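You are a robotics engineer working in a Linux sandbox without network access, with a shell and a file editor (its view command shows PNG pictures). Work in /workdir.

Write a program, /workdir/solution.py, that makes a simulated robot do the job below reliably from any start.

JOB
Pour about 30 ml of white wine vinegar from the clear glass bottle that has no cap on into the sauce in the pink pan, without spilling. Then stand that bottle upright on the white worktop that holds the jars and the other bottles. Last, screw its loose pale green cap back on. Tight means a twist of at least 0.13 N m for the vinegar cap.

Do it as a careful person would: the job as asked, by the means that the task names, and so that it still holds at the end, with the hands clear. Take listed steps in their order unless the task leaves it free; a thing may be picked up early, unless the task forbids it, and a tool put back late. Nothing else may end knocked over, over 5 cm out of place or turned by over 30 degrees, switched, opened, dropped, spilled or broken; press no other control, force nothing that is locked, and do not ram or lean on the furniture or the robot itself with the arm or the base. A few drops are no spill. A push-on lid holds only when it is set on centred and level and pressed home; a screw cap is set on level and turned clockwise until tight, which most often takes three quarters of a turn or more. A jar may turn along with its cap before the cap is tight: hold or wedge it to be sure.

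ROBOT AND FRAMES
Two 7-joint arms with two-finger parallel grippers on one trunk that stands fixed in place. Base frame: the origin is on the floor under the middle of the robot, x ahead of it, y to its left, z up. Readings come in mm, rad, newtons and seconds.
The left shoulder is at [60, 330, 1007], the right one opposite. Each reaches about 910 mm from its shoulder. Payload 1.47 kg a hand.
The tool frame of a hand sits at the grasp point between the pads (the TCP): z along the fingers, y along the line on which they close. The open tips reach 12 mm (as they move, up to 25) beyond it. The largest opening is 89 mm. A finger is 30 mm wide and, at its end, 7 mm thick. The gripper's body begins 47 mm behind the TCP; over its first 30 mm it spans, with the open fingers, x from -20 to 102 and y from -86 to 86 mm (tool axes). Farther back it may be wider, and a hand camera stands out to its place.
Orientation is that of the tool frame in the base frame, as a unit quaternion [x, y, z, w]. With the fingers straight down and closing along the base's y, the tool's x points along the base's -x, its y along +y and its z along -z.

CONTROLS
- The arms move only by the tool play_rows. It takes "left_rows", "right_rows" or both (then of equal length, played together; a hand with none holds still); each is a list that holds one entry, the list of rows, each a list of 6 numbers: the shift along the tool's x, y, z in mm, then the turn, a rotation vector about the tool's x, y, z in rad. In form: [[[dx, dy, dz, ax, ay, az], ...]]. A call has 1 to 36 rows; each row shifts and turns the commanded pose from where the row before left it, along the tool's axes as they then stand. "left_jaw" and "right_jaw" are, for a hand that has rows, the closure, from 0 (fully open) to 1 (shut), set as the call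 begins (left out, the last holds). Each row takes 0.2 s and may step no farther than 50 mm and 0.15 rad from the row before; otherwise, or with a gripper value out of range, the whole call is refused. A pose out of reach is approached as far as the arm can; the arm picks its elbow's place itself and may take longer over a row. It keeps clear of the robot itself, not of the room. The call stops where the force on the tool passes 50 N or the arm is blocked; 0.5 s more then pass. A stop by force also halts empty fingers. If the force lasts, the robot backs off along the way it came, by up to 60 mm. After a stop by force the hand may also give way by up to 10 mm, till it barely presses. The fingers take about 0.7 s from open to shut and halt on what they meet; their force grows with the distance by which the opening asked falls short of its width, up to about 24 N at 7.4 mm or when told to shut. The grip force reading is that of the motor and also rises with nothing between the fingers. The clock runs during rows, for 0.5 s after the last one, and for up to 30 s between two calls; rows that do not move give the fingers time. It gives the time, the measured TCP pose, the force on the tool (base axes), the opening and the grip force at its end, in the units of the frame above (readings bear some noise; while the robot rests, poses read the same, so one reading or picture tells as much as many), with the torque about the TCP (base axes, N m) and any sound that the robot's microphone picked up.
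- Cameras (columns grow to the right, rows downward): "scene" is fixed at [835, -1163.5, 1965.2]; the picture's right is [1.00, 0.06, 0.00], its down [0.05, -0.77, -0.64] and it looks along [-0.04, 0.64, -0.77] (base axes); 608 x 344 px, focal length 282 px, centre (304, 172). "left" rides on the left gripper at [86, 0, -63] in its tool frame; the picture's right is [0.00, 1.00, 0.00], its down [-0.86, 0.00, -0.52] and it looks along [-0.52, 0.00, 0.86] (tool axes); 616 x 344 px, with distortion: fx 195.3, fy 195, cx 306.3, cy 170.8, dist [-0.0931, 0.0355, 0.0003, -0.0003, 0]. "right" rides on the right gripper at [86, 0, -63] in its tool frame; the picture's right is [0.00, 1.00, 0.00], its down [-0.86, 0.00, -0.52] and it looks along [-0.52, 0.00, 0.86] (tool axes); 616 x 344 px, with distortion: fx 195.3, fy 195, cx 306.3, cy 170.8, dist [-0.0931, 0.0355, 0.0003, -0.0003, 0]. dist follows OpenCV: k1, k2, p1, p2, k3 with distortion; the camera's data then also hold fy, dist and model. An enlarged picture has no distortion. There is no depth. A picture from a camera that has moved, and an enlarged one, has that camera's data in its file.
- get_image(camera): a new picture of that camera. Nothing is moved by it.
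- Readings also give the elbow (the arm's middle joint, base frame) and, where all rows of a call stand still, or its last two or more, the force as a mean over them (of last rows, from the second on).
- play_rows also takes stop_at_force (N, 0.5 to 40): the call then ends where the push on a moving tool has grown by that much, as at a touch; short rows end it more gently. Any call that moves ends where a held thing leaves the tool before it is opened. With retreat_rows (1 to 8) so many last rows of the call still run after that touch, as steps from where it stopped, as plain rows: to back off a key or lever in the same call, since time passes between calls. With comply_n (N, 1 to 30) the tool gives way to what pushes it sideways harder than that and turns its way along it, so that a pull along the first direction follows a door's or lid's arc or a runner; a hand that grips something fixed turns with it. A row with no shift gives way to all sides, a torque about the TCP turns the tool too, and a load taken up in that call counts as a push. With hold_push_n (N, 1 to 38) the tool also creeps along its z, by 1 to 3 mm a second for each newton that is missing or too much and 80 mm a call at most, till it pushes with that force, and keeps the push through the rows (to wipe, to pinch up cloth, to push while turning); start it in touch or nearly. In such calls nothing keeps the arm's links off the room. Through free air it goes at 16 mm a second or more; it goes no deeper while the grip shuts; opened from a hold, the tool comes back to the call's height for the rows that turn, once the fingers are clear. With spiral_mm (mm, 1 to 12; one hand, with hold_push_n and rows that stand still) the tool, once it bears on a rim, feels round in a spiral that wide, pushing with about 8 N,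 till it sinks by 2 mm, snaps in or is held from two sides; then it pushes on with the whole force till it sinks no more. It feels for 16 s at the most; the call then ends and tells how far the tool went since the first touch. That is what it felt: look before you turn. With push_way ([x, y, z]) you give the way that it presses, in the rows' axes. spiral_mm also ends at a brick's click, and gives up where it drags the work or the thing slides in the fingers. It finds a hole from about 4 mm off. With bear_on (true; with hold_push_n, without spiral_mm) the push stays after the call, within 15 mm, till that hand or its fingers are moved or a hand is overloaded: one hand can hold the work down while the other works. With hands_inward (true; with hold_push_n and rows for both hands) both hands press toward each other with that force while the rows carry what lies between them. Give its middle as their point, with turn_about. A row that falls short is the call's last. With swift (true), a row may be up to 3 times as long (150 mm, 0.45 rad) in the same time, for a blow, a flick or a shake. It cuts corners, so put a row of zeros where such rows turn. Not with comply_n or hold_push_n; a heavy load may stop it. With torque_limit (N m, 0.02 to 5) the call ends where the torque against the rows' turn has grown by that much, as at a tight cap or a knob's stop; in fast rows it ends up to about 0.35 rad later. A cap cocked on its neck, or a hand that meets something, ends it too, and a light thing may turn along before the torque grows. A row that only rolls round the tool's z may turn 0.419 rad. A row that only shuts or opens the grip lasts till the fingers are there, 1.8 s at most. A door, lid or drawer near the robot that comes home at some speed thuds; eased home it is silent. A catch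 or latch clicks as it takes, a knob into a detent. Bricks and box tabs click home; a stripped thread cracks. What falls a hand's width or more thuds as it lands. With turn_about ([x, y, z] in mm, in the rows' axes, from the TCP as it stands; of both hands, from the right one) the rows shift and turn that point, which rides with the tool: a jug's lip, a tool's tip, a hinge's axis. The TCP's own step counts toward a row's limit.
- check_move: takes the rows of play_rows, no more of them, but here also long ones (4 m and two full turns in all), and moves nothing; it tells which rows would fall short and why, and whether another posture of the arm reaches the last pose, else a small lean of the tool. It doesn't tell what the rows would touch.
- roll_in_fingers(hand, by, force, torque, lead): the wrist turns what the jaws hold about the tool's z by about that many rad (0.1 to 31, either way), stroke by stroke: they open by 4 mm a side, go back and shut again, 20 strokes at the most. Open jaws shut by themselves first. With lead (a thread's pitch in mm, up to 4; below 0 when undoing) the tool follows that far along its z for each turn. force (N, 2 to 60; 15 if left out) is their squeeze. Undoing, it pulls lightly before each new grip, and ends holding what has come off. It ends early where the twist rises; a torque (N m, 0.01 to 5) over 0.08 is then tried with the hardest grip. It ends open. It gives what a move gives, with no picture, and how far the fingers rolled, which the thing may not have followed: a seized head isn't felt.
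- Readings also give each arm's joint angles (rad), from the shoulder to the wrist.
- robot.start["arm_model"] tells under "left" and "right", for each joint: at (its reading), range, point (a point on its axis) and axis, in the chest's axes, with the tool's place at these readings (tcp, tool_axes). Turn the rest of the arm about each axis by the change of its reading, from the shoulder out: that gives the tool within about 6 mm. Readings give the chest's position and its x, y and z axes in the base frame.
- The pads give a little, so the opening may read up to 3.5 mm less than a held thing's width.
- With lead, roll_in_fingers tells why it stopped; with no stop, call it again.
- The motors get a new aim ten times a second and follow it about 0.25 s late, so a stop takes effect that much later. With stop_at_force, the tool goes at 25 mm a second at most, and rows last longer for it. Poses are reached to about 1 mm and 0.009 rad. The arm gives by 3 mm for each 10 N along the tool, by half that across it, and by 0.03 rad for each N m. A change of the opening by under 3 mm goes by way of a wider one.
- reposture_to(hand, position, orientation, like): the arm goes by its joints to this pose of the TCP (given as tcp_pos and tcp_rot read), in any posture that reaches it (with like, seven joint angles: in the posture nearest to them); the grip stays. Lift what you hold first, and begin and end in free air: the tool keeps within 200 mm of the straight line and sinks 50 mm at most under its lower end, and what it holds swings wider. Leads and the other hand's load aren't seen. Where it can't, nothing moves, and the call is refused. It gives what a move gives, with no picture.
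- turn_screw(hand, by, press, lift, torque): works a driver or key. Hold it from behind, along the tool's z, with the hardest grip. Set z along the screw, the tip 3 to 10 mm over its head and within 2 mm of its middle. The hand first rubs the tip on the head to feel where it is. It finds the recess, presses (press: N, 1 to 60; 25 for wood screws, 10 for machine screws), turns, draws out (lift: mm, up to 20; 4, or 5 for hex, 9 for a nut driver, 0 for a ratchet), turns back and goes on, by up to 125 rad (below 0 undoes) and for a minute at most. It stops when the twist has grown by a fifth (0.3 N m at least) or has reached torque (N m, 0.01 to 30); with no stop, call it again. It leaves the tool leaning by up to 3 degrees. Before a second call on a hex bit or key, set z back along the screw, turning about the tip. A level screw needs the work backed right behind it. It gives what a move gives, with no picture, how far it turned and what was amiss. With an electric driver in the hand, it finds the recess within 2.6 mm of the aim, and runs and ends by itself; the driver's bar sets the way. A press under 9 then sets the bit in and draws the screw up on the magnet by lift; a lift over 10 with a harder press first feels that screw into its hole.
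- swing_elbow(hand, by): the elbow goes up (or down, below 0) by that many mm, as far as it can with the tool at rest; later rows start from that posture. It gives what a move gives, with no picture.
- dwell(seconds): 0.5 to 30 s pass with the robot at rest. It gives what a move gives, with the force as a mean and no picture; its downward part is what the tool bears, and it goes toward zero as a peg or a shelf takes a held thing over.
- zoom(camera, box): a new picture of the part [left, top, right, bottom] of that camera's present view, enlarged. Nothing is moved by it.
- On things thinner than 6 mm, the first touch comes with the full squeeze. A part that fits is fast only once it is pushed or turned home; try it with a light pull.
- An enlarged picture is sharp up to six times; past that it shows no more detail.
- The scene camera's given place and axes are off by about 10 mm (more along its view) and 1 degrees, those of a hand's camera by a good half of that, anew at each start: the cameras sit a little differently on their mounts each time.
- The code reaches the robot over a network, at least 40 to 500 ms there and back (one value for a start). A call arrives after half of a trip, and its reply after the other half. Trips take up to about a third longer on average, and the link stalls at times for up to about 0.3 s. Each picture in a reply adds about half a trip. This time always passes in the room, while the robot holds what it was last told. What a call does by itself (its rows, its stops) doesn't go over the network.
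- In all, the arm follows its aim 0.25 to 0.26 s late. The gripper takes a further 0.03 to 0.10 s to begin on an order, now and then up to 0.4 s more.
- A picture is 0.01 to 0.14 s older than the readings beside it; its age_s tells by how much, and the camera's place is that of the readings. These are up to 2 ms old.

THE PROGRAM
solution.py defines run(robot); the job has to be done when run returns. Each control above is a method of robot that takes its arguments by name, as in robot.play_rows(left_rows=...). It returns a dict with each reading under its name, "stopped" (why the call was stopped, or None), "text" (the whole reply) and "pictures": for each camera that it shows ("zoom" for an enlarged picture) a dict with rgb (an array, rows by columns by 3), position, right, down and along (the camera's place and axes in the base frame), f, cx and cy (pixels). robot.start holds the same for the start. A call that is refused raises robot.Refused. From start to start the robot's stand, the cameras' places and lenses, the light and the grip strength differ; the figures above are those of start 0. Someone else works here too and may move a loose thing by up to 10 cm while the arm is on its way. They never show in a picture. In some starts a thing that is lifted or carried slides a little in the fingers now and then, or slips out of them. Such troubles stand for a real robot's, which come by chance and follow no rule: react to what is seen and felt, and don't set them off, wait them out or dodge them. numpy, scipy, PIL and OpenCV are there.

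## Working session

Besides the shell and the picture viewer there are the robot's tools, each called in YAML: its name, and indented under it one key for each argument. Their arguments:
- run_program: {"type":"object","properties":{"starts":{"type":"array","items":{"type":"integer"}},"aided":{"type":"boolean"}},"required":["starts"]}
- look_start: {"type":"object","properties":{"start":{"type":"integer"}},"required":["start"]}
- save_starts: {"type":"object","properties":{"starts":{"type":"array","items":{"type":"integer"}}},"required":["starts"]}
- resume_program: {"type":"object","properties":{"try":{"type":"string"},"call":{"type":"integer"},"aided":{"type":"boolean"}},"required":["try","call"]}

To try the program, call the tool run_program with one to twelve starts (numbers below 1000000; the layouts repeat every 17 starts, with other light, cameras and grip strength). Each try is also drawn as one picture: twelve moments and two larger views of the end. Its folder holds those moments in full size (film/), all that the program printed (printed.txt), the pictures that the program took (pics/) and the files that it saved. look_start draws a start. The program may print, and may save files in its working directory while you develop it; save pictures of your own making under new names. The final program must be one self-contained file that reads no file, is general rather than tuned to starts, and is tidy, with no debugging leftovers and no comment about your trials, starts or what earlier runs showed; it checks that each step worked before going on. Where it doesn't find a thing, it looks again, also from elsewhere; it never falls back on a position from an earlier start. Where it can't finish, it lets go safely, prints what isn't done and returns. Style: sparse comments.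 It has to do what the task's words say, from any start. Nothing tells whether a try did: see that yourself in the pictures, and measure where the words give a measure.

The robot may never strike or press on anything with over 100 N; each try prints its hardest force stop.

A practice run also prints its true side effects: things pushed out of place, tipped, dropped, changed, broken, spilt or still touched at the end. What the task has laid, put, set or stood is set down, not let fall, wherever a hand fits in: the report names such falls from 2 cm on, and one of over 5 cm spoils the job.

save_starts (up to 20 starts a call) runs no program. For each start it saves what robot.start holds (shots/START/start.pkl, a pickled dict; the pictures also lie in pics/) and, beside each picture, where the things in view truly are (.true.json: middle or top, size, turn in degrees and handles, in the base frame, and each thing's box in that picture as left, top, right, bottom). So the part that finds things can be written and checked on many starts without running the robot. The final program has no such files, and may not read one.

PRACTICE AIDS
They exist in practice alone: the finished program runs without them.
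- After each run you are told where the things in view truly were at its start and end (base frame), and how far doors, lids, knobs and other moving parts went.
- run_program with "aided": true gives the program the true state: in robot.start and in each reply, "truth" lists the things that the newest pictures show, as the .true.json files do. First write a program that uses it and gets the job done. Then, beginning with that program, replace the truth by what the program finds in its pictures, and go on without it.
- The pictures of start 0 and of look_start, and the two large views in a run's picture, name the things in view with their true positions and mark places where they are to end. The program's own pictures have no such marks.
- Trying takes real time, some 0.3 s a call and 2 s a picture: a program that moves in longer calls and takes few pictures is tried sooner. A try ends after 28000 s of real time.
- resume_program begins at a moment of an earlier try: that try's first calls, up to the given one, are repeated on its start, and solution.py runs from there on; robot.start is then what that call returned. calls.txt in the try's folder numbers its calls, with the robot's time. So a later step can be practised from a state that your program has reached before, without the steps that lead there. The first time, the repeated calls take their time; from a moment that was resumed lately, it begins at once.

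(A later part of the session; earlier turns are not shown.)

```bash
cd /workdir; ls; ls dev; ls runs; wc -l dev/main.py dev/wrap.py
```

```text
dev
pics
runs
shots
solution.py
start0
col.py
col2.py
e1.py
e2.py
e3.py
e4.py
e5.py
k2.py
k3.py
k4.py
k5.py
kin.py
lib.py
main.py
mont.py
mounts.pkl
t1.py
tri.py
v0.py
v1.py
v2.py
v3.py
vis.py
wrap.py
003_start0
004_start0
005_start3
006_start1
006_start2
006_start6
007_start6
008_start3
  727 dev/main.py
   50 dev/wrap.py
  777 total
```

```bash
cd /workdir; cat dev/main.py
```

```text
"""Pour 30 ml of vinegar into the pan, stand the bottle on the worktop and screw its cap on.

The left hand handles the bottle, the right hand the cap. Lengths are in mm, in the base frame.
"""
import cv2
import numpy as np
from scipy.ndimage import distance_transform_edt, map_coordinates
from scipy.spatial.transform import Rotation

UP = np.array([0.0, 0.0, 1.0])
UPRIGHT = np.eye(3)
WORKSPACE = np.array([[250, -750, 840], [1000, 750, 1060]])

DOSE_ML = 30.0
GRAMS_PER_ML = 1.01
ML_PER_DEGREE = 10.5        # what the bottle gives for each degree of tilt once it runs
LIKELY_ONSET = 89.9         # the tilt at which it begins to run when filled to its shoulder
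WEIGHING_NOISE_G = 3.0      # of the wrist's mean force over 30 s
CAP_TORQUE = 0.25

BOTTLE_HEIGHT, BOTTLE_RADIUS, GRIP_HEIGHT = 166.0, 26.5, 68.0
CAP_SEAT = 156.0            # the loose cap's lower edge over the bottle's foot
CAP_DEPTH = 27.5            # the held cap's lower edge beyond the TCP
BOTTLE_GAP, CAP_GAP = (47, 56), (31, 39)

# Postures of the left arm for a level hand: elbow inward, wrist above the hand.
TAKING_POSTURE = [2.3, 0.52, -1.1, 2.3, -0.85, 1.55, 2.4]
PLACING_POSTURE = [1.84, 0.55, -1.13, 1.91, -1.67, 0.74, 2.39]


class Setback(Exception):
    """A step did not work; another attempt may."""


class Failure(Exception):
    """The job cannot be finished."""


# ---------------------------------------------------------------- geometry

def unit(vectors):
    return vectors / (np.linalg.norm(vectors, axis=-1, keepdims=True) + 1e-12)


def turn(vector):
    return Rotation.from_rotvec(vector).as_matrix()


def level_axes(yaw, pitch=0.0, roll=0.0):
    """Tool axes with the fingers level along `yaw` (degrees) and the camera on top."""
    ahead = np.array([[0, 0, 1], [0, -1, 0], [1, 0, 0]])
    return Rotation.from_euler("ZYX", [yaw, pitch, roll], degrees=True).as_matrix() @ ahead


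def down_axes(yaw, tilt=0.0):
    """Tool axes with the fingers down and the camera looking along `yaw`, raised by `tilt`."""
    return level_axes(yaw, 90 - tilt, 180)


def eased(count):
    part = np.arange(1, count + 1) / count
    return part * part * (3 - 2 * part)


# ---------------------------------------------------------------- pictures

def white_of(rgb):
    """The colour of the brightest plain surface in view."""
    img = cv2.GaussianBlur(rgb[:len(rgb) * 4 // 5].astype(np.float32), (0, 0), 1.5)
    level = img.mean(2)
    plain = cv2.morphologyEx(level, cv2.MORPH_GRADIENT, np.ones((7, 7))) < 0.1 * level
    plain &= img.max(2) < 252
    return np.median(img[plain & (level > 0.9 * np.sort(level[plain])[-1500:][0])], axis=0)


class Tint:
    """Ranges of warmth log(R/B), greenness log(G/sqrt(RB)) and brightness (white is 1).

    `edge` weighs R, G and B into a signal that falls at the border of a patch of this tint."""

    def __init__(self, warm, green, level, edge=(0, 1, 0)):
        self.ranges, self.edge = (warm, green, level), np.array(edge, np.float32)


class View:
    """A white-balanced picture. `mount` is the camera's shift and turn from its given place, in its own axes."""

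    def __init__(self, picture, white, mount):
        self.mount = mount
        self.position, self.focal = np.array(picture["position"]), picture["f"]
        self.axes = np.c_[picture["right"], picture["down"], picture["along"]]
        self.centre = np.array([picture["cx"], picture["cy"]])
        self.size = np.array(picture["rgb"].shape[1::-1])
        self.img = cv2.GaussianBlur(picture["rgb"].astype(np.float32), (0, 0), 1.2) / white
        red, green, blue = np.log(self.img + 0.05).transpose(2, 0, 1)
        self.channels = red - blue, green - (red + blue) / 2, self.img.mean(2)
        self.outlines = {}

    def camera(self, mount):
        return self.position + self.axes @ mount[:3], self.axes @ turn(mount[3:])

    def rays(self, pixels, mount=None):
        origin, axes = self.camera(self.mount if mount is None else mount)
        return origin, unit(np.c_[(pixels - self.centre) / self.focal, np.ones(len(pixels))] @ axes.T)

    def project(self, points):
        origin, axes = self.camera(self.mount)
        local = (points - origin) @ axes
        return local[..., :2] / np.maximum(local[..., 2:], 1e-3) * self.focal + self.centre

    def mask(self, tint):
        within = [(values > low) & (values < high) for values, (low, high) in zip(self.channels, tint.ranges)]
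        return cv2.morphologyEx(np.all(within, axis=0).astype(np.uint8), cv2.MORPH_OPEN, np.ones((3, 3)))

    def outline(self, tint):
        """The border of each patch of the tint, its points moved to where the tint falls off fastest."""
        if tint not in self.outlines:
            signal, steps, borders = self.img @ tint.edge, np.arange(-6, 6.01, 0.25), []
            for contour in cv2.findContours(self.mask(tint), cv2.RETR_EXTERNAL, cv2.CHAIN_APPROX_NONE)[0]:
                if len(contour) < 20:
                    continue
                points = contour[:, 0].astype(float)
                normals = unit(np.roll(points, -5, 0) - np.roll(points, 5, 0)) @ [[0, 1], [-1, 0]]
                lines = points[:, None] + steps[:, None] * normals[:, None]
                values = map_coordinates(signal, [lines[..., 1], lines[..., 0]], order=1, mode="nearest")
                fall = values[:, :-8] - values[:, 8:]
                weight = np.clip(fall - 0.7 * fall.max(1, keepdims=True), 0, None) + 1e-9
                inside = ((points > 2) & (points < self.size - 3)).all(1)
                if inside.sum() >= 12:
                    borders.append((points + normals * (weight @ steps[4:-4] / weight.sum(1))[:, None])[inside])
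            self.outlines[tint] = borders
        return self.outlines[tint]


class Solid:
    """A tinted solid of revolution, given by (radius, height) from the bottom up."""
    CELL, SPAN = 0.25, 70

    def __init__(self, profile, tint):
        radii, heights = np.array(profile, float).T
        self.tint, self.grain = tint, 0.4
        self.middle = UP * (heights[0] + heights[-1]) / 2
        self.radius = np.hypot(radii, heights - self.middle[2]).max()
        r, z = np.meshgrid(np.arange(0, self.SPAN, self.CELL),
                           np.arange(-self.SPAN, self.SPAN, self.CELL) + self.middle[2])
        corners = np.array([(0, heights[0]), *profile, (0, heights[-1])], float)
        field = np.inf
        for start, edge in zip(corners, np.diff(corners, axis=0)):
            part = np.clip(((r - start[0]) * edge[0] + (z - start[1]) * edge[1]) / (edge @ edge), 0, 1)
            field = np.minimum(field, np.hypot(r - start[0] - part * edge[0], z - start[1] - part * edge[1]))
        self.field = np.where(r < np.interp(z, heights, radii, -1, -1), -field, field)

    def miss(self, origin, rays):
        """By how much each ray (in the solid's frame) misses it, and at what length it is nearest."""
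        start = origin - self.middle
        lengths = -(start * rays).sum(1)[:, None] + np.linspace(-self.radius, self.radius, 100)
        x, y, z = np.moveaxis(start[..., None, :] + lengths[..., None] * rays[:, None], -1, 0)
        cells = [(z + self.SPAN) / self.CELL, np.hypot(x, y) / self.CELL]
        gaps = map_coordinates(self.field, cells, order=1, mode="nearest")
        return gaps.min(1), lengths[np.arange(len(rays)), gaps.argmin(1)]


class Rim:
    """The level, round opening of a vessel that is tinted inside."""

    def __init__(self, radius, tint):
        self.radius, self.tint, self.grain, self.middle = radius, tint, 2.0, np.zeros(3)

    def miss(self, origin, rays):
        lengths = origin[..., 2] / np.maximum(-rays[:, 2], 0.05)
        points = (origin + lengths[:, None] * rays)[:, :2]
        along = (unit(points) * rays[:, :2]).sum(1)
        foreshortening = np.abs(rays[:, 2]) / np.hypot(along, rays[:, 2])
        return (np.linalg.norm(points, axis=1) - self.radius) * foreshortening, lengths


class Thing:
    """Solids on one axis. The last one is what a search looks for; `field` is the half height of a close look."""

    def __init__(self, name, solids, field, least_support):
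        self.name, self.solids, self.field, self.least_support = name, solids, field, least_support
        self.middle = np.mean([solid.middle for solid in solids], axis=0)


GREENNESS, WARMTH = (-0.5, 1, -0.5), (1, 0, -1)
SLEEVE = Solid([(18.8, 119), (16.9, 124), (16.7, 148.5)], Tint((-0.08, 0.14), (0.052, 0.2), (0.15, 9), GREENNESS))
SPOUT = Solid([(13.8, 152.5), (13.8, 155), (9.7, 158.5), (9.7, 162), (10.2, 165), (9.5, 166)],
              Tint((0.14, 0.45), (0.012, 0.12), (0.15, 9), WARMTH))
BOTTLE = Thing("open vinegar bottle", [SLEEVE, SPOUT], 50, 0.3)
CAP = Thing("pale green cap", [Solid([(17.8, 0), (17.8, 15), (16.8, 16)],
                                     Tint((-0.03, 0.28), (0.065, 0.3), (0.06, 9), GREENNESS))], 42, 0.5)
PAN = Thing("pan", [Rim(138.0, Tint((-0.22, 0.02), (0.012, 0.09), (0.12, 0.8)))], 190, 0.3)
SAUCE = Tint((0.6, 9), (-0.6, 0.1), (0.02, 0.4))
WORKTOP = Tint((-0.07, 0.07), (-0.035, 0.035), (0.5, 9))


class Fit:
    """Where a thing's foot has to be for its solids to touch the rays through their outlines."""

    def __init__(self, thing, foot, axes, mount, outlines):
        self.thing, self.foot, self.axes = thing, np.array(foot, float), axes
        self.mount, self.outlines, self.support = mount.copy(), outlines, 0.0

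    @classmethod
    def in_view(cls, thing, view, foot, axes, height_known=False):
        outlines = []
        for solid in thing.solids:
            pixels = np.vstack([np.zeros((0, 2)), *view.outline(solid.tint)])
            origin, rays = view.rays(pixels)
            aside = np.linalg.norm(np.cross(foot + axes @ solid.middle - origin, rays), axis=1)
            pixels = pixels[aside < 1.15 * solid.radius + 10]
            if len(pixels) >= 12:
                outlines.append((view, solid, pixels))
        return cls(thing, foot, axes, view.mount, outlines).solve(10, height_known=height_known)

    @classmethod
    def joint(cls, fits):
        """One place, and the camera's mount, from the points that the single fits agree with."""
        last = fits[-1]
        outlines = [outline for fit in fits for outline in fit.outlines]
        return cls(last.thing, last.foot, last.axes, last.mount, outlines).solve(50, calibrate=True)

    def solve(self, slack, calibrate=False, height_known=False):
        """Reweighted Gauss-Newton; the tolerance for stray points shrinks from `slack` grains to one."""
        spread = np.r_[200, 200, 1 if height_known else 200, np.repeat([10, 0.012], 3) * calibrate] + 1e-9
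        state = np.r_[0, 0, 0, self.mount * calibrate]
        for grains in np.geomspace(slack, 0.5, 20).clip(1):
            normal, push = np.diag(spread ** -2.0), -state / spread ** 2
            for view, solid, pixels in self.outlines:
                gap, slope = self.linearise(view, solid, pixels[::1 + len(pixels) // 120])
                scale = grains * solid.grain
                weight = 0.1 / solid.grain ** 2 / (1 + (gap / scale / 1.5) ** 2) ** 2
                normal += slope.T * weight @ slope
                push -= slope.T @ (weight * gap)
            step = np.linalg.solve(normal, push)
            state += step
            self.foot += step[:3]
            self.mount += step[3:]
        self.keep_agreeing()
        return self

    def local_rays(self, view, pixels):
        origin, rays = view.rays(pixels, self.mount)
        return (origin - self.foot) @ self.axes, rays @ self.axes

    def linearise(self, view, solid, pixels):
        origin, rays = self.local_rays(view, pixels)
        gap, length = solid.miss(origin, rays)
        across = unit(np.cross(rays, self.axes.T @ view.axes[:, 0]))
        outward = unit(sum(way * (solid.miss(origin + 0.2 * way, rays)[0] - gap)[:, None]
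                           for way in (across, np.cross(rays, across))))
        to_camera = self.axes.T @ view.axes
        return gap, np.c_[-outward @ self.axes.T, outward @ to_camera,
                          np.cross(rays * length[:, None], outward) @ to_camera]

    def keep_agreeing(self):
        """Drops the stray points; the support is the share of the outline that the worst view bears out."""
        kept, lengths = [], {view: 0.0 for view, _, _ in self.outlines}
        for view, solid, pixels in self.outlines:
            gap, length = solid.miss(*self.local_rays(view, pixels))
            pixel = length / view.focal / (1 + (((pixels - view.centre) / view.focal) ** 2).sum(1)) ** 0.75
            near = np.abs(gap) < 1.5 * solid.grain + pixel
            lengths[view] += pixel[near].sum()
            if near.any():
                kept.append((view, solid, pixels[near]))
        self.outlines = kept
        self.support = min(lengths.values(), default=0) / sum(5 * solid.radius for solid in self.thing.solids)

    @property
    def good(self):
        return self.support > self.thing.least_support


def guesses(thing, view):
    """A place for each patch of the thing's tint, from its direction and its apparent size."""
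    solid, places = thing.solids[-1], []
    for border in sorted(view.outline(solid.tint), key=len, reverse=True):
        origin, rays = view.rays(border[::1 + len(border) // 80])
        apart = np.linalg.norm(rays[:, None] - rays, axis=2)
        first, second = np.unravel_index(apart.argmax(), apart.shape)
        place = origin + unit(rays[first] + rays[second]) * 1.9 * solid.radius / apart.max() - solid.middle
        if (np.abs(place - place.clip(*WORKSPACE)) < 60).all():
            places.append(place)
    return places[:8]


class Worktop:
    """A map of the bare worktop around the cap."""
    CELL = 4

    def __init__(self, views, cap):
        offsets = np.mgrid[-200:201:self.CELL, -200:201:self.CELL, 0:1].reshape(3, -1).T
        self.points = cap + offsets
        seen, taken = np.linalg.norm(offsets, axis=1) < 28, np.zeros(len(offsets), bool)
        for view in views:
            pixels = view.project(self.points)
            origin, rays = view.rays(pixels)
            # The fingers fill the lower half of a picture, and the cap will be gone.
            visible = ((pixels > 0) & (pixels < view.size * [1, 0.52] - 1)).all(1)
            visible &= np.linalg.norm(np.cross(cap + CAP.middle - origin, rays), axis=1) > 27
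            columns, rows = pixels[visible].round().astype(int).T
            taken[visible] |= view.mask(WORKTOP)[rows, columns] == 0
            seen |= visible
        side = round(len(offsets) ** 0.5)
        self.room = distance_transform_edt((seen & ~taken).reshape(side, side)).ravel() * self.CELL

    def spot(self, least_room, cost):
        """The roomiest place, less its cost."""
        score = np.where(self.room >= least_room, np.minimum(self.room, 56) - cost(self.points), -np.inf)
        return self.points[score.argmax()] if np.isfinite(score.max()) else None


# ---------------------------------------------------------------- a hand and its camera
< truncated lines 314-390 >
... = [(self.position - UP * distance * (i + 1) / count, self.axes) for i in range(count)]
        return bool(self.play(poses, stop_at_force=4)["stopped"])

    def set_jaw(self, closure):
        self.play([(self.position, self.axes)], **{self.name + "_jaw": closure})

    def weigh(self):
        return -self.call("dwell", seconds=30)[self.name + "_mean force"][2] / 0.00981

    def view(self, point=None, field=None):
        """The whole picture without distortion, or the part within `field` of a point."""
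        size = np.array(self.lens["rgb"].shape[1::-1], float)
        centre, half = size / 2, size / 2
        if point is not None:
            local = self.sight.T @ (self.to_tool(point) - self.seat) - self.mount[:3]
            depth = max(local[2], 20)
            slope, (k1, k2) = local[:2] / depth, self.lens["dist"][:2]
            square = min(slope @ slope, 3)
            half = half * np.clip(field * self.lens["f"] / depth / half[1], 1 / 6, 1)
            centre = slope * (1 + k1 * square + k2 * square ** 2) * self.lens["f"] + [self.lens["cx"], self.lens["cy"]]
            centre = centre.clip(half, size - half)
        reply = self.robot.zoom(camera=self.name, box=[*map(float, centre - half), *map(float, centre + half)])
        return View(reply["pictures"]["zoom"], self.white, self.mount)

    def inspect(self, thing, foot, axes=UPRIGHT, height_known=False):
        """A close look at where the thing is expected."""
        view = self.view(foot + axes @ thing.middle, thing.field)
        places = [foot] + [place for place in guesses(thing, view) if np.linalg.norm(place - foot) < 2 * thing.field]
        if height_known:
            places = [np.r_[place[:2], foot[2]] for place in places]
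        fit = max((Fit.in_view(thing, view, place, axes, height_known) for place in places), key=lambda f: f.support)
        return fit if fit.good else None

    def scan(self, thing):
        """Looks for the thing anywhere in the picture."""
        view = self.view()
        rough = [Fit.in_view(thing, view, place, UPRIGHT) for place in guesses(thing, view)]
        for candidate in sorted(rough, key=lambda f: -f.support)[:3]:
            fit = candidate.support > thing.least_support / 2 and self.inspect(thing, candidate.foot)
            if fit and (fit.foot == fit.foot.clip(*WORKSPACE)).all():
                return fit
        return None

    def track(self, thing, foot):
        fit = self.inspect(thing, foot) or self.scan(thing)
        if not fit:
            raise Setback(f"the {thing.name} is no longer in view")
        return fit

    def find(self, thing, lookouts, from_here=True):
        fit = from_here and self.scan(thing)
        for position, axes in lookouts:
            if not fit:
                self.move(np.array(position, float), axes)
                fit = self.scan(thing)
        if not fit:
            raise Failure(f"the {thing.name} was not found")
        return fit

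    def survey(self, thing, foot, poses, after_each=lambda: None):
        """Sees the thing from several sides, which also tells how the camera sits on its mount."""
        fits = []
        for offset, axes in poses:
            self.move(foot + offset, axes)
            fits.append(self.track(thing, fits[-1].foot if fits else foot))
            after_each()
        joint = Fit.joint(fits)
        if joint.support < 0.6 * min(fit.support for fit in fits):
            raise Setback(f"the views of the {thing.name} disagree")
        self.mount[:], self.calibrated = joint.mount, True
        return joint.foot


# ---------------------------------------------------------------- the job

class Dose:
    """Estimates what has been poured from the tilts reached and the weights felt after them."""

    def __init__(self):
        self.onsets = np.arange(80, 102, 0.02)
        self.prior = np.exp(-0.5 * ((self.onsets - LIKELY_ONSET) / 0.25) ** 2) + 0.002
        self.tilts, self.weights = [], []

    def add(self, tilt, weight):
        self.tilts.append(max([tilt, *self.tilts]))
        self.weights.append(weight)

    @property
    def onset(self):
        belief = self.prior
        if self.weights:
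            full = self.weights + GRAMS_PER_ML * ML_PER_DEGREE * (self.tilts - self.onsets[:, None]).clip(0)
            misfit = full.var(axis=1) * len(self.weights) / WEIGHING_NOISE_G ** 2
            belief = belief * np.exp(-0.5 * (misfit - misfit.min()))
        return self.onsets[np.searchsorted(belief.cumsum(), belief.sum() / 2)]

    @property
    def poured(self):
        return ML_PER_DEGREE * max(max(self.tilts, default=0) - self.onset, 0)


class Job:
    LEFT_LOOKOUTS = [((470, 200, 1220), down_axes(20, 15)), ((400, 50, 1240), down_axes(0, 5)),
                     ((430, 380, 1240), down_axes(20, 10))]
    RIGHT_LOOKOUTS = [((500, -90, 1170), down_axes(-5, 10)), ((520, -330, 1170), down_axes(-20, 10)),
                      ((480, -20, 1190), down_axes(-60))]
    RIGHT_REST = np.array([430.0, -250, 1180]), down_axes(0)
    PAN_WATCH = np.array([490.0, -60, 1190]), turn([0.45, 0, 0]) @ down_axes(0)

    def __init__(self, robot):
        readings = dict(robot.start)
        self.robot = robot
        self.left, self.right = Hand(robot, readings, "left"), Hand(robot, readings, "right")
        self.dose = Dose()
        self.bottle = self.pan = self.worktop = self.table = None
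        self.poured = self.standing = self.capped = False

    def work(self):
        self.right.move(*self.RIGHT_REST)
        self.take_bottle()
        self.pour()
        self.take_cap()
        self.stand_bottle()
        self.screw_cap()
        self.withdraw()

    # -- the bottle

    def survey_stove(self):
        left = self.left
        foot = left.find(BOTTLE, self.LEFT_LOOKOUTS).foot
        yaw = left.bearing(foot) + 35
        poses = [down_axes(yaw), down_axes(yaw + 90, 30), down_axes(yaw + 180)]
        self.pan = left.find(PAN, self.LEFT_LOOKOUTS, from_here=False)
        self.bottle = left.survey(BOTTLE, foot, [(150 * UP - 85 * axes[:, 2], axes) for axes in poses])
        self.pan.mount = left.mount.copy()
        self.pan = self.pan.solve(10).foot

    def take_bottle(self):
        left = self.left
        self.survey_stove()
        axes = level_axes(left.bearing(self.bottle) + 68)
        grip = self.bottle + GRIP_HEIGHT * UP
        left.move(grip - 120 * axes[:, 2] + 190 * UP)
        left.reposture(grip - 110 * axes[:, 2] + 90 * UP, axes, TAKING_POSTURE)
        for _ in range(4):
            if self.approach_bottle():
                break
        else:
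            raise Setback("the bottle does not stay in its place")
        left.set_jaw(1)
        if not left.holds(BOTTLE_GAP):
            raise Setback("the fingers missed the bottle")
        self.foot_in_hand = left.to_tool(self.bottle)
        left.move(left.position + 125 * UP, step=25)
        self.check_bottle()

    def approach_bottle(self):
        """Goes in by stages with a look before each; backs off if the bottle has been moved."""
        left = self.left
        axes = level_axes(left.bearing(self.bottle) + 68)
        for distance in (95, 50, 0):
            before, self.bottle = self.bottle, left.track(BOTTLE, self.bottle).foot
            if np.linalg.norm(self.bottle - before) > 15:
                left.move(left.position - left.axes[:, 2] * max(120 - left.to_tool(self.bottle)[2], 0))
                return False
            left.move(self.bottle + GRIP_HEIGHT * UP - distance * axes[:, 2], axes, step=25, exact=not distance)
        return True

    def check_bottle(self):
        """Makes sure that the bottle is still held, and sees how far it has slid."""
        left = self.left
        axes = left.axes[:, [1, 2, 0]]
        fit = left.holds(BOTTLE_GAP) and left.inspect(BOTTLE, left.to_base(self.foot_in_hand), axes)
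        if not fit:
            raise Setback("the bottle has slipped")
        self.foot_in_hand = left.to_tool(fit.foot) * [1, 0, 1]

    # -- pouring

    def pouring_pose(self, tilt):
        """The mouth is over the pan, short of its middle by the stream's throw, and the foot well above the rim."""
        yaw = self.left.bearing(self.pan) + 42
        axes = level_axes(yaw, 0, tilt)
        slant = np.radians(min(tilt, 90))
        height = 58 + BOTTLE_HEIGHT * np.cos(slant) + BOTTLE_RADIUS * np.sin(slant)
        mouth = self.pan + height * UP + 30 * level_axes(yaw, 0, -90)[:, 0]
        return mouth - axes @ (self.foot_in_hand + [BOTTLE_HEIGHT, 0, 0]), axes

    @property
    def tilt(self):
        return np.degrees(np.arccos(self.left.axes[2, 0].clip(-1, 1)))

    def tilt_to(self, goal, degrees_a_row):
        start = self.tilt
        count = min(int(1.5 * abs(goal - start) / degrees_a_row) + 2, 36)
        self.left.follow([self.pouring_pose(start + part * (goal - start)) for part in eased(count)])

    def check_pan(self):
        right = self.right
        fit = right.inspect(PAN, self.pan, height_known=True) or right.scan(PAN)
        if not fit:
            raise Setback("the pan is not in view")
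        return fit.foot

    def pour(self):
        left, dose = self.left, self.dose
        left.move(*self.pouring_pose(0), step=30)
        self.right.move(*self.PAN_WATCH)
        pan = self.check_pan()
        if np.linalg.norm((pan - self.pan)[:2]) > 22:
            self.pan[:2] = pan[:2]
            left.move(*self.pouring_pose(0), step=30)
        self.check_bottle()
        self.tilt_to(78, 6)
        self.check_bottle()
        for _ in range(2):
            dose.add(self.tilt, left.weigh())
        for amount in [0.6 * DOSE_ML] + [DOSE_ML] * 5:
            goal = min(dose.onset + amount / ML_PER_DEGREE, max(self.tilt, LIKELY_ONSET) + 3)
            self.tilt_to(goal - 0.25, 1.2)
            for _ in range(3):
                if self.tilt < goal - 0.15:
                    self.tilt_to(goal, 1.2)
            dose.add(self.tilt, left.weigh())
            if dose.poured > DOSE_ML - 2.5:
                self.poured = True
                break
        self.tilt_to(0, 6)
        print(f"poured about {dose.poured:.0f} ml")
        if not self.poured:
            raise Failure("the bottle gives too little")

    # -- the cap

    def take_cap(self):
        right = self.right
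        foot = right.find(CAP, self.RIGHT_LOOKOUTS).foot
        yaw = right.bearing(foot) - 28
        axes = down_axes(yaw)
        aslant = down_axes(yaw - 85, 25)
        views = []
        foot = right.survey(CAP, foot, [(150 * UP, down_axes(yaw - 170)), (20 * UP - 120 * aslant[:, 2], aslant),
                                        (150 * UP, axes), (75 * UP, axes)], lambda: views.append(right.view()))
        self.worktop = Worktop(views[:3], foot)
        right.set_jaw(0.42)
        right.move(foot + 48 * UP, axes, step=20)
        before, foot = foot, right.track(CAP, foot).foot
        if np.linalg.norm(foot - before) > 8:
            raise Setback("the cap has been moved")
        right.move(np.r_[foot[:2], before[2] + 33], axes, step=10, exact=True)
        if not right.touch_down(22) or abs(right.position[2] - before[2] - 22) > 7:
            raise Setback("the fingers did not come down beside the cap")
        right.move(right.position + 5 * UP)
        right.set_jaw(1)
        if not right.holds(CAP_GAP):
            raise Setback("the fingers missed the cap")
        self.table = right.position[2] - CAP_DEPTH
        self.cap_in_hand = np.array([0, 0, CAP_DEPTH])
        right.move(right.position + 190 * UP, step=30)
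        self.check_cap()

    def check_cap(self):
        right = self.right
        fit = right.holds(CAP_GAP) and right.inspect(CAP, right.to_base(self.cap_in_hand), right.axes * [1, -1, -1])
        if not fit:
            raise Setback("the cap has slipped")
        self.cap_in_hand = right.to_tool(fit.foot) * [1, 0, 1]

    # -- standing the bottle and closing it

    def capping_axes(self, spot):
        return down_axes(self.right.bearing(spot) - 115)

    def stand_bottle(self):
        left, right = self.left, self.right
        spot = self.worktop.spot(40, lambda points: (right.reach(points) - 570).clip(0)
                                 + 0.5 * (left.reach(points) - 700).clip(0) + 0.02 * right.reach(points))
        if spot is None:
            raise Failure("there is no room on the worktop")
        spot = np.r_[spot[:2], self.table]
        right.move(spot + [-10, -190, 215], self.capping_axes(spot), step=35)
        self.check_cap()
        axes = level_axes(5)
        above = spot - axes @ self.foot_in_hand + 130 * UP
        left.move(above + [-40, 130, 10], level_axes(15), step=30)
        left.reposture(above, axes, PLACING_POSTURE)
        self.check_bottle()
        left.move(spot - axes @ self.foot_in_hand + 25 * UP, axes, step=20, exact=True)
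        self.check_bottle()
        if not left.touch_down(40) or abs(left.to_base(self.foot_in_hand)[2] - self.table) > 8:
            raise Setback("the bottle did not come down on the worktop")
        left.set_jaw(0.25)
        self.bottle = left.track(BOTTLE, left.to_base(self.foot_in_hand)).foot
        self.bottle[2] = self.table
        self.foot_in_hand = np.array([-GRIP_HEIGHT, 0, 0])
        left.move(left.to_base((left.to_tool(self.bottle) - self.foot_in_hand) * [1, 0, 1]), axes, step=10, exact=True)
        left.set_jaw(1)
        self.check_bottle()
        self.standing = True

    def screw_cap(self):
        right = self.right
        axes = self.capping_axes(self.bottle)
        hover = (BOTTLE_HEIGHT + CAP_DEPTH + 16) * UP
        right.move(self.bottle + hover - 35 * axes[:, 0], axes, step=30)
        self.check_cap()
        fit = right.inspect(BOTTLE, self.bottle)
        if not fit:
            raise Setback("the bottle's neck is not in view")
        neck = np.r_[fit.foot[:2], self.table]
        right.move(neck + hover, axes, step=15)
        self.check_cap()
        right.move(neck + (BOTTLE_HEIGHT + 5) * UP - axes @ self.cap_in_hand, axes, step=10, exact=True)
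        if not right.touch_down(24) or right.to_base(self.cap_in_hand)[2] - self.table > CAP_SEAT + 5:
            raise Setback("the cap did not go over the spout")
        right.set_jaw(0.5)
        right.move(neck + (CAP_SEAT + CAP_DEPTH) * UP, axes, exact=True)
        for _ in range(3):
            stopped = right.call("roll_in_fingers", hand="right", by=12, force=15, torque=CAP_TORQUE, lead=3)["stopped"]
            if stopped:
                break
        if "torque" not in (stopped or ""):
            raise Setback(f"the cap did not come tight ({stopped})")
        self.capped = True

    def withdraw(self):
        left, right = self.left, self.right
        right.set_jaw(0.3)
        right.move(right.position + 35 * UP, step=15)
        right.move(*self.RIGHT_REST)
        left.set_jaw(0)
        left.move(left.position - 80 * left.axes[:, 2] + 15 * UP, step=20)
        left.view(self.bottle + 145 * UP, 45)


def run(robot):
    Job(robot).work()
```

```bash
cd /workdir; cat dev/wrap.py; cat dev/t1.py; cat dev/v0.py; cat dev/mont.py
```

```text
# ======== dev wrapper
import pickle, io, sys, traceback
np.set_printoptions(precision=1, suppress=True, linewidth=200)
class Spy:
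    def __init__(s, robot):
        s.r=robot; s.start=robot.start; s.Refused=robot.Refused; s.n=0; s.k=0; s.last=robot.start; s.truth={}; s.log=open('log.txt','w'); s.pics=[]
    def say(s,*a): print(*a,file=s.log,flush=True)
    def __getattr__(s,name):
        def f(**kw):
            s.k+=1
            r=getattr(s.r,name)(**kw)
            if 'left_tcp_pos' in r: s.last=r
            for t in r.get('truth') or []:
                if 'centre' in t: s.truth[t['name']]=t
            where='>'.join(fr.name for fr in traceback.extract_stack()[:-1] if fr.name not in ('run','work','call','play','follow','<module>','<lambda>','wrapped','main') and 'solution' in fr.filename)
            if name=='zoom':
                s.n+=1; pic=dict(r['pictures']['zoom']); pic['reading']={k:v for k,v in s.last.items() if k not in('pictures','text','truth','arm_model')}; pic['truth']=r.get('truth'); pic['cam']=kw['camera']; pic['where']=where
                h=getattr(s.job,kw['camera']); pic['white']=h.white; pic['mount']=h.mount.copy()
                pickle.dump(pic,open(f'p{s.n:02d}.pkl','wb')); s.say(s.k,'pic',s.n,where)
            else:
                h=kw.get('hand') or ('right' if 'right_rows' in kw else 'left')
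                extra=[l for l in r['text'].split('\n') if not l.startswith(('left_','right_','time_s','chest','left joints','right joints','hardest','stops so'))]
                s.say(s.k,r['time_s'],where,h[0],np.array(r[h+'_tcp_pos']),'tilt %.2f'%s.job.tilt if 'pour' in where else '',r[h+'_finger_gap'],np.round(r[h+'_joint angles'],1),r.get(h+'_mean force','') if name=='dwell' else '',extra or '')
            return r
        return f
def run(robot):
    spy=Spy(robot); job=spy.job=Job(spy)
    ins=Hand.inspect; sur=Hand.survey
    def true(thing):
        t=spy.truth.get({'open vinegar bottle':'vinegar bottle','pale green cap':'vinegar cap','pan':'saute pan'}[thing.name])
        if t: return np.array(t['centre']),t['tilt']
        return None,None
    def err(thing,foot,axes=UPRIGHT):
        c,tl=true(thing)
        if c is None: return ''
        return f"err {foot+axes@({BOTTLE:83*UP,CAP:8*UP,PAN:np.array([-68,73,-36])}[thing])-c} tilt {tl}"
    def wrapped(self,thing,foot,axes=UPRIGHT,*a,**k):
        f=ins(self,thing,foot,axes,*a,**k)
        spy.say('     ',thing.name,'NONE' if not f else f'{f.foot} sup {f.support:.2f} tool {self.to_tool(f.foot)} {err(thing,f.foot,f.axes)}'); return f
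    Hand.inspect=wrapped
    def wrapped(self,thing,*a,**k):
        f=sur(self,thing,*a,**k); spy.say('   SURVEY',f,err(thing,f),self.mount*[1,1,1,1e3,1e3,1e3]); return f
    Hand.survey=wrapped
    try: job.work()
    except Exception:
        spy.say(traceback.format_exc()); print(traceback.format_exc()[-300:])
    spy.say('dose',job.dose.tilts,np.array(job.dose.weights))
    Hand.inspect=ins; Hand.survey=sur
import pickle,json,time
from main import *
np.set_printoptions(precision=1, suppress=True, linewidth=200)
from v0 import ld,startpic
print(level_axes(30,10,20)-__import__('kin').side(30,10,20))
for s,t in [(1,'v0left'),(1,'v2left'),(2,'v2left'),(6,'v0left'),(6,'v2left'),(1,'v1right'),(2,'v1right'),(6,'v2right'),(1,'c6'),(1,'c0'),(6,'c0'),(1,'l1'),(6,'l4')]:
    p=ld(s,t); v=View(p,white_of(startpic(s,p['cam'])['rgb']),np.zeros(6)); T={x['name']:np.array(x['centre']) for x in p['truth'] if 'centre' in x}
    for th,n,o in((BOTTLE,'vinegar bottle',83*UP),(CAP,'vinegar cap',8*UP),(PAN,'saute pan',np.array([-68,73,-36]))):
        t0=time.time(); F=sorted([Fit.in_view(th,v,g,UPRIGHT) for g in guesses(th,v)],key=lambda f:-f.support)
        print(s,t,n,n in T,len(F),[(round(f.support,2),(f.foot+o-T.get(n,0)).round().tolist()) for f in F[:3]],round(time.time()-t0,1))
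import pickle,json,numpy as np,cv2,sys
np.set_printoptions(precision=2,suppress=True,linewidth=200)
def white_of(rgb):
    x=cv2.GaussianBlur(rgb[:280].astype(np.float32),(0,0),1.5); v=x.mean(2)
    flat=cv2.dilate(v,np.ones((7,7)))-cv2.erode(v,np.ones((7,7)))<.1*v
    ok=flat&(x.max(2)<250)
    lvl=np.sort(v[ok])[-1500]
    return np.median(x[ok&(v>.9*lvl)],axis=0)
def tints(rgb,white,s=1.0):
    x=cv2.GaussianBlur(rgb.astype(np.float32),(0,0),s)/white
    r,g,b=np.log(x+.05).transpose(2,0,1)
    return r-b,g-(r+b)/2,x.mean(2)
def ld(s,t): return pickle.load(open(f'/workdir/runs/006_start{s}/{t}.pkl','rb'))
def startpic(s,cam): return pickle.load(open(f'/workdir/shots/{s}/start.pkl','rb'))['pictures'][cam]
if __name__=='__main__':
    for s in range(17):
        print(s,[ (w.round(),np.log([w[0]/w[2],w[1]/np.sqrt(w[0]*w[2])]).round(2).tolist()) for w in [white_of(startpic(s,c)['rgb']) for c in('left','right')]])
    ims=[]
    for s,t in [(2,'l1'),(2,'l9'),(2,'w2left'),(2,'k1'),(6,'c3'),(6,'v1right')]:
        p=ld(s,t); w=white_of(startpic(s,p['cam'])['rgb']); wa,gr,v=tints(p['rgb'],w)
        f=lambda a,k:cv2.applyColorMap(np.clip(128+a*k,0,255).astype(np.uint8),cv2.COLORMAP_JET)
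        ims.append(np.hstack([np.clip(p['rgb']/w*200,0,255).astype(np.uint8)[:,:,::-1],f(gr,1000),f(wa,400)]))
    cv2.imwrite('pics/m.png',cv2.resize(np.vstack(ims),None,fx=.85,fy=.85,interpolation=cv2.INTER_AREA))
import sys,pickle,cv2,numpy as np
def mont(files,cols=3,w=616,out='/workdir/pics/m.png'):
    ims=[]
    for f in files:
        im=cv2.imread(f) if f.endswith('png') else cv2.cvtColor(pickle.load(open(f,'rb'))['rgb'],cv2.COLOR_RGB2BGR)
        im=cv2.resize(im,(w,int(w*346/616)),interpolation=cv2.INTER_AREA if w<im.shape[1] else cv2.INTER_CUBIC)
        cv2.putText(im,'/'.join(f.split('/')[-2:])[-26:],(4,14),0,.45,(0,255,255),1); ims.append(im)
    while len(ims)%cols: ims.append(np.zeros_like(ims[0]))
    cv2.imwrite(out,np.vstack([np.hstack(ims[i:i+cols]) for i in range(0,len(ims),cols)]))
if __name__=='__main__':
    mont(sys.argv[3:],int(sys.argv[1]),int(sys.argv[2]))
```

```bash
cd /workdir; sed -n 310,395p dev/main.py
```

```text
        return self.points[score.argmax()] if np.isfinite(score.max()) else None


# ---------------------------------------------------------------- a hand and its camera

class Hand:
    def __init__(self, robot, readings, name):
        self.robot, self.readings, self.name = robot, readings, name
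        self.shoulder = np.add(readings["chest position"], readings["arm_model"][name]["point"][0])
        self.lens = robot.start["pictures"][name]
        self.white, self.mount, self.calibrated = white_of(self.lens["rgb"]), np.zeros(6), False
        self.seat = self.to_tool(self.lens["position"])
        self.sight = self.axes.T @ np.c_[self.lens["right"], self.lens["down"], self.lens["along"]]

    @property
    def position(self):
        return np.array(self.readings[self.name + "_tcp_pos"], float)

    @property
    def axes(self):
        return Rotation.from_quat(self.readings[self.name + "_tcp_rot"]).as_matrix()

    @property
    def gap(self):
        return self.readings[self.name + "_finger_gap"]

    def holds(self, widths):
        return widths[0] < self.gap < widths[1] and self.readings[self.name + "_finger_force"] > 8

    def to_tool(self, point):
        return self.axes.T @ (point - self.position)

    def to_base(self, point):
        return self.position + self.axes @ point

    def bearing(self, point):
        return np.degrees(np.arctan2(point[1] - self.shoulder[1], point[0] - self.shoulder[0]))

    def reach(self, points):
        return np.linalg.norm((points - self.shoulder)[..., :2], axis=-1)

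    def call(self, control, **arguments):
        reply = getattr(self.robot, control)(**arguments)
        self.readings.update(reply)
        return reply

    def play(self, poses, **options):
        rows, (position, axes) = [], (self.position, self.axes)
        for next_position, next_axes in poses:
            rows.append([*map(float, axes.T @ (next_position - position)),
                         *map(float, Rotation.from_matrix(axes.T @ next_axes).as_rotvec())])
            position, axes = next_position, next_axes
        return self.call("play_rows", **{self.name + "_rows": [rows]}, **options)

    def follow(self, poses, **options):
        stopped = self.play(poses, **options)["stopped"]
        short = np.linalg.norm(self.position - poses[-1][0])
        if short > 15 or (stopped and short > 4):
            raise Setback(f"the {self.name} hand fell {short:.0f} mm short ({stopped or 'out of reach'})")

    def move(self, position, axes=None, step=40.0, exact=False):
        """A straight, eased move of at most `step` mm a row."""
        start, start_axes = self.position, self.axes
        axes = start_axes if axes is None else axes
        rotation = Rotation.from_matrix(axes @ start_axes.T).as_rotvec()
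        count = 1.5 * max(np.linalg.norm(position - start) / step, np.linalg.norm(rotation) / 0.14)
        self.follow([(start + part * (position - start), turn(part * rotation) @ start_axes)
                     for part in eased(min(int(count) + 1, 36))])
        if exact and np.linalg.norm(self.position - position) > 0.7:
            self.move(position, axes)

    def reposture(self, position, axes, like):
        reply = self.call("reposture_to", hand=self.name, position=position.tolist(), like=like,
                          orientation=Rotation.from_matrix(axes).as_quat().tolist())
        if np.linalg.norm(self.position - position) > 15:
            raise Setback(f"the {self.name} arm did not reach its posture ({reply['stopped']})")

    def touch_down(self, distance):
        """Sinks straight down; tells whether it met something."""
        count = min(int(distance / 2.5) + 1, 36)
        poses = [(self.position - UP * distance * (i + 1) / count, self.axes) for i in range(count)]
        return bool(self.play(poses, stop_at_force=4)["stopped"])

    def set_jaw(self, closure):
        self.play([(self.position, self.axes)], **{self.name + "_jaw": closure})
```

```bash
cd /workdir; cat dev/main.py dev/wrap.py > solution.py; python3 -c "import ast;ast.parse(open('solution.py').read())"
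```

```text
(no output)
```

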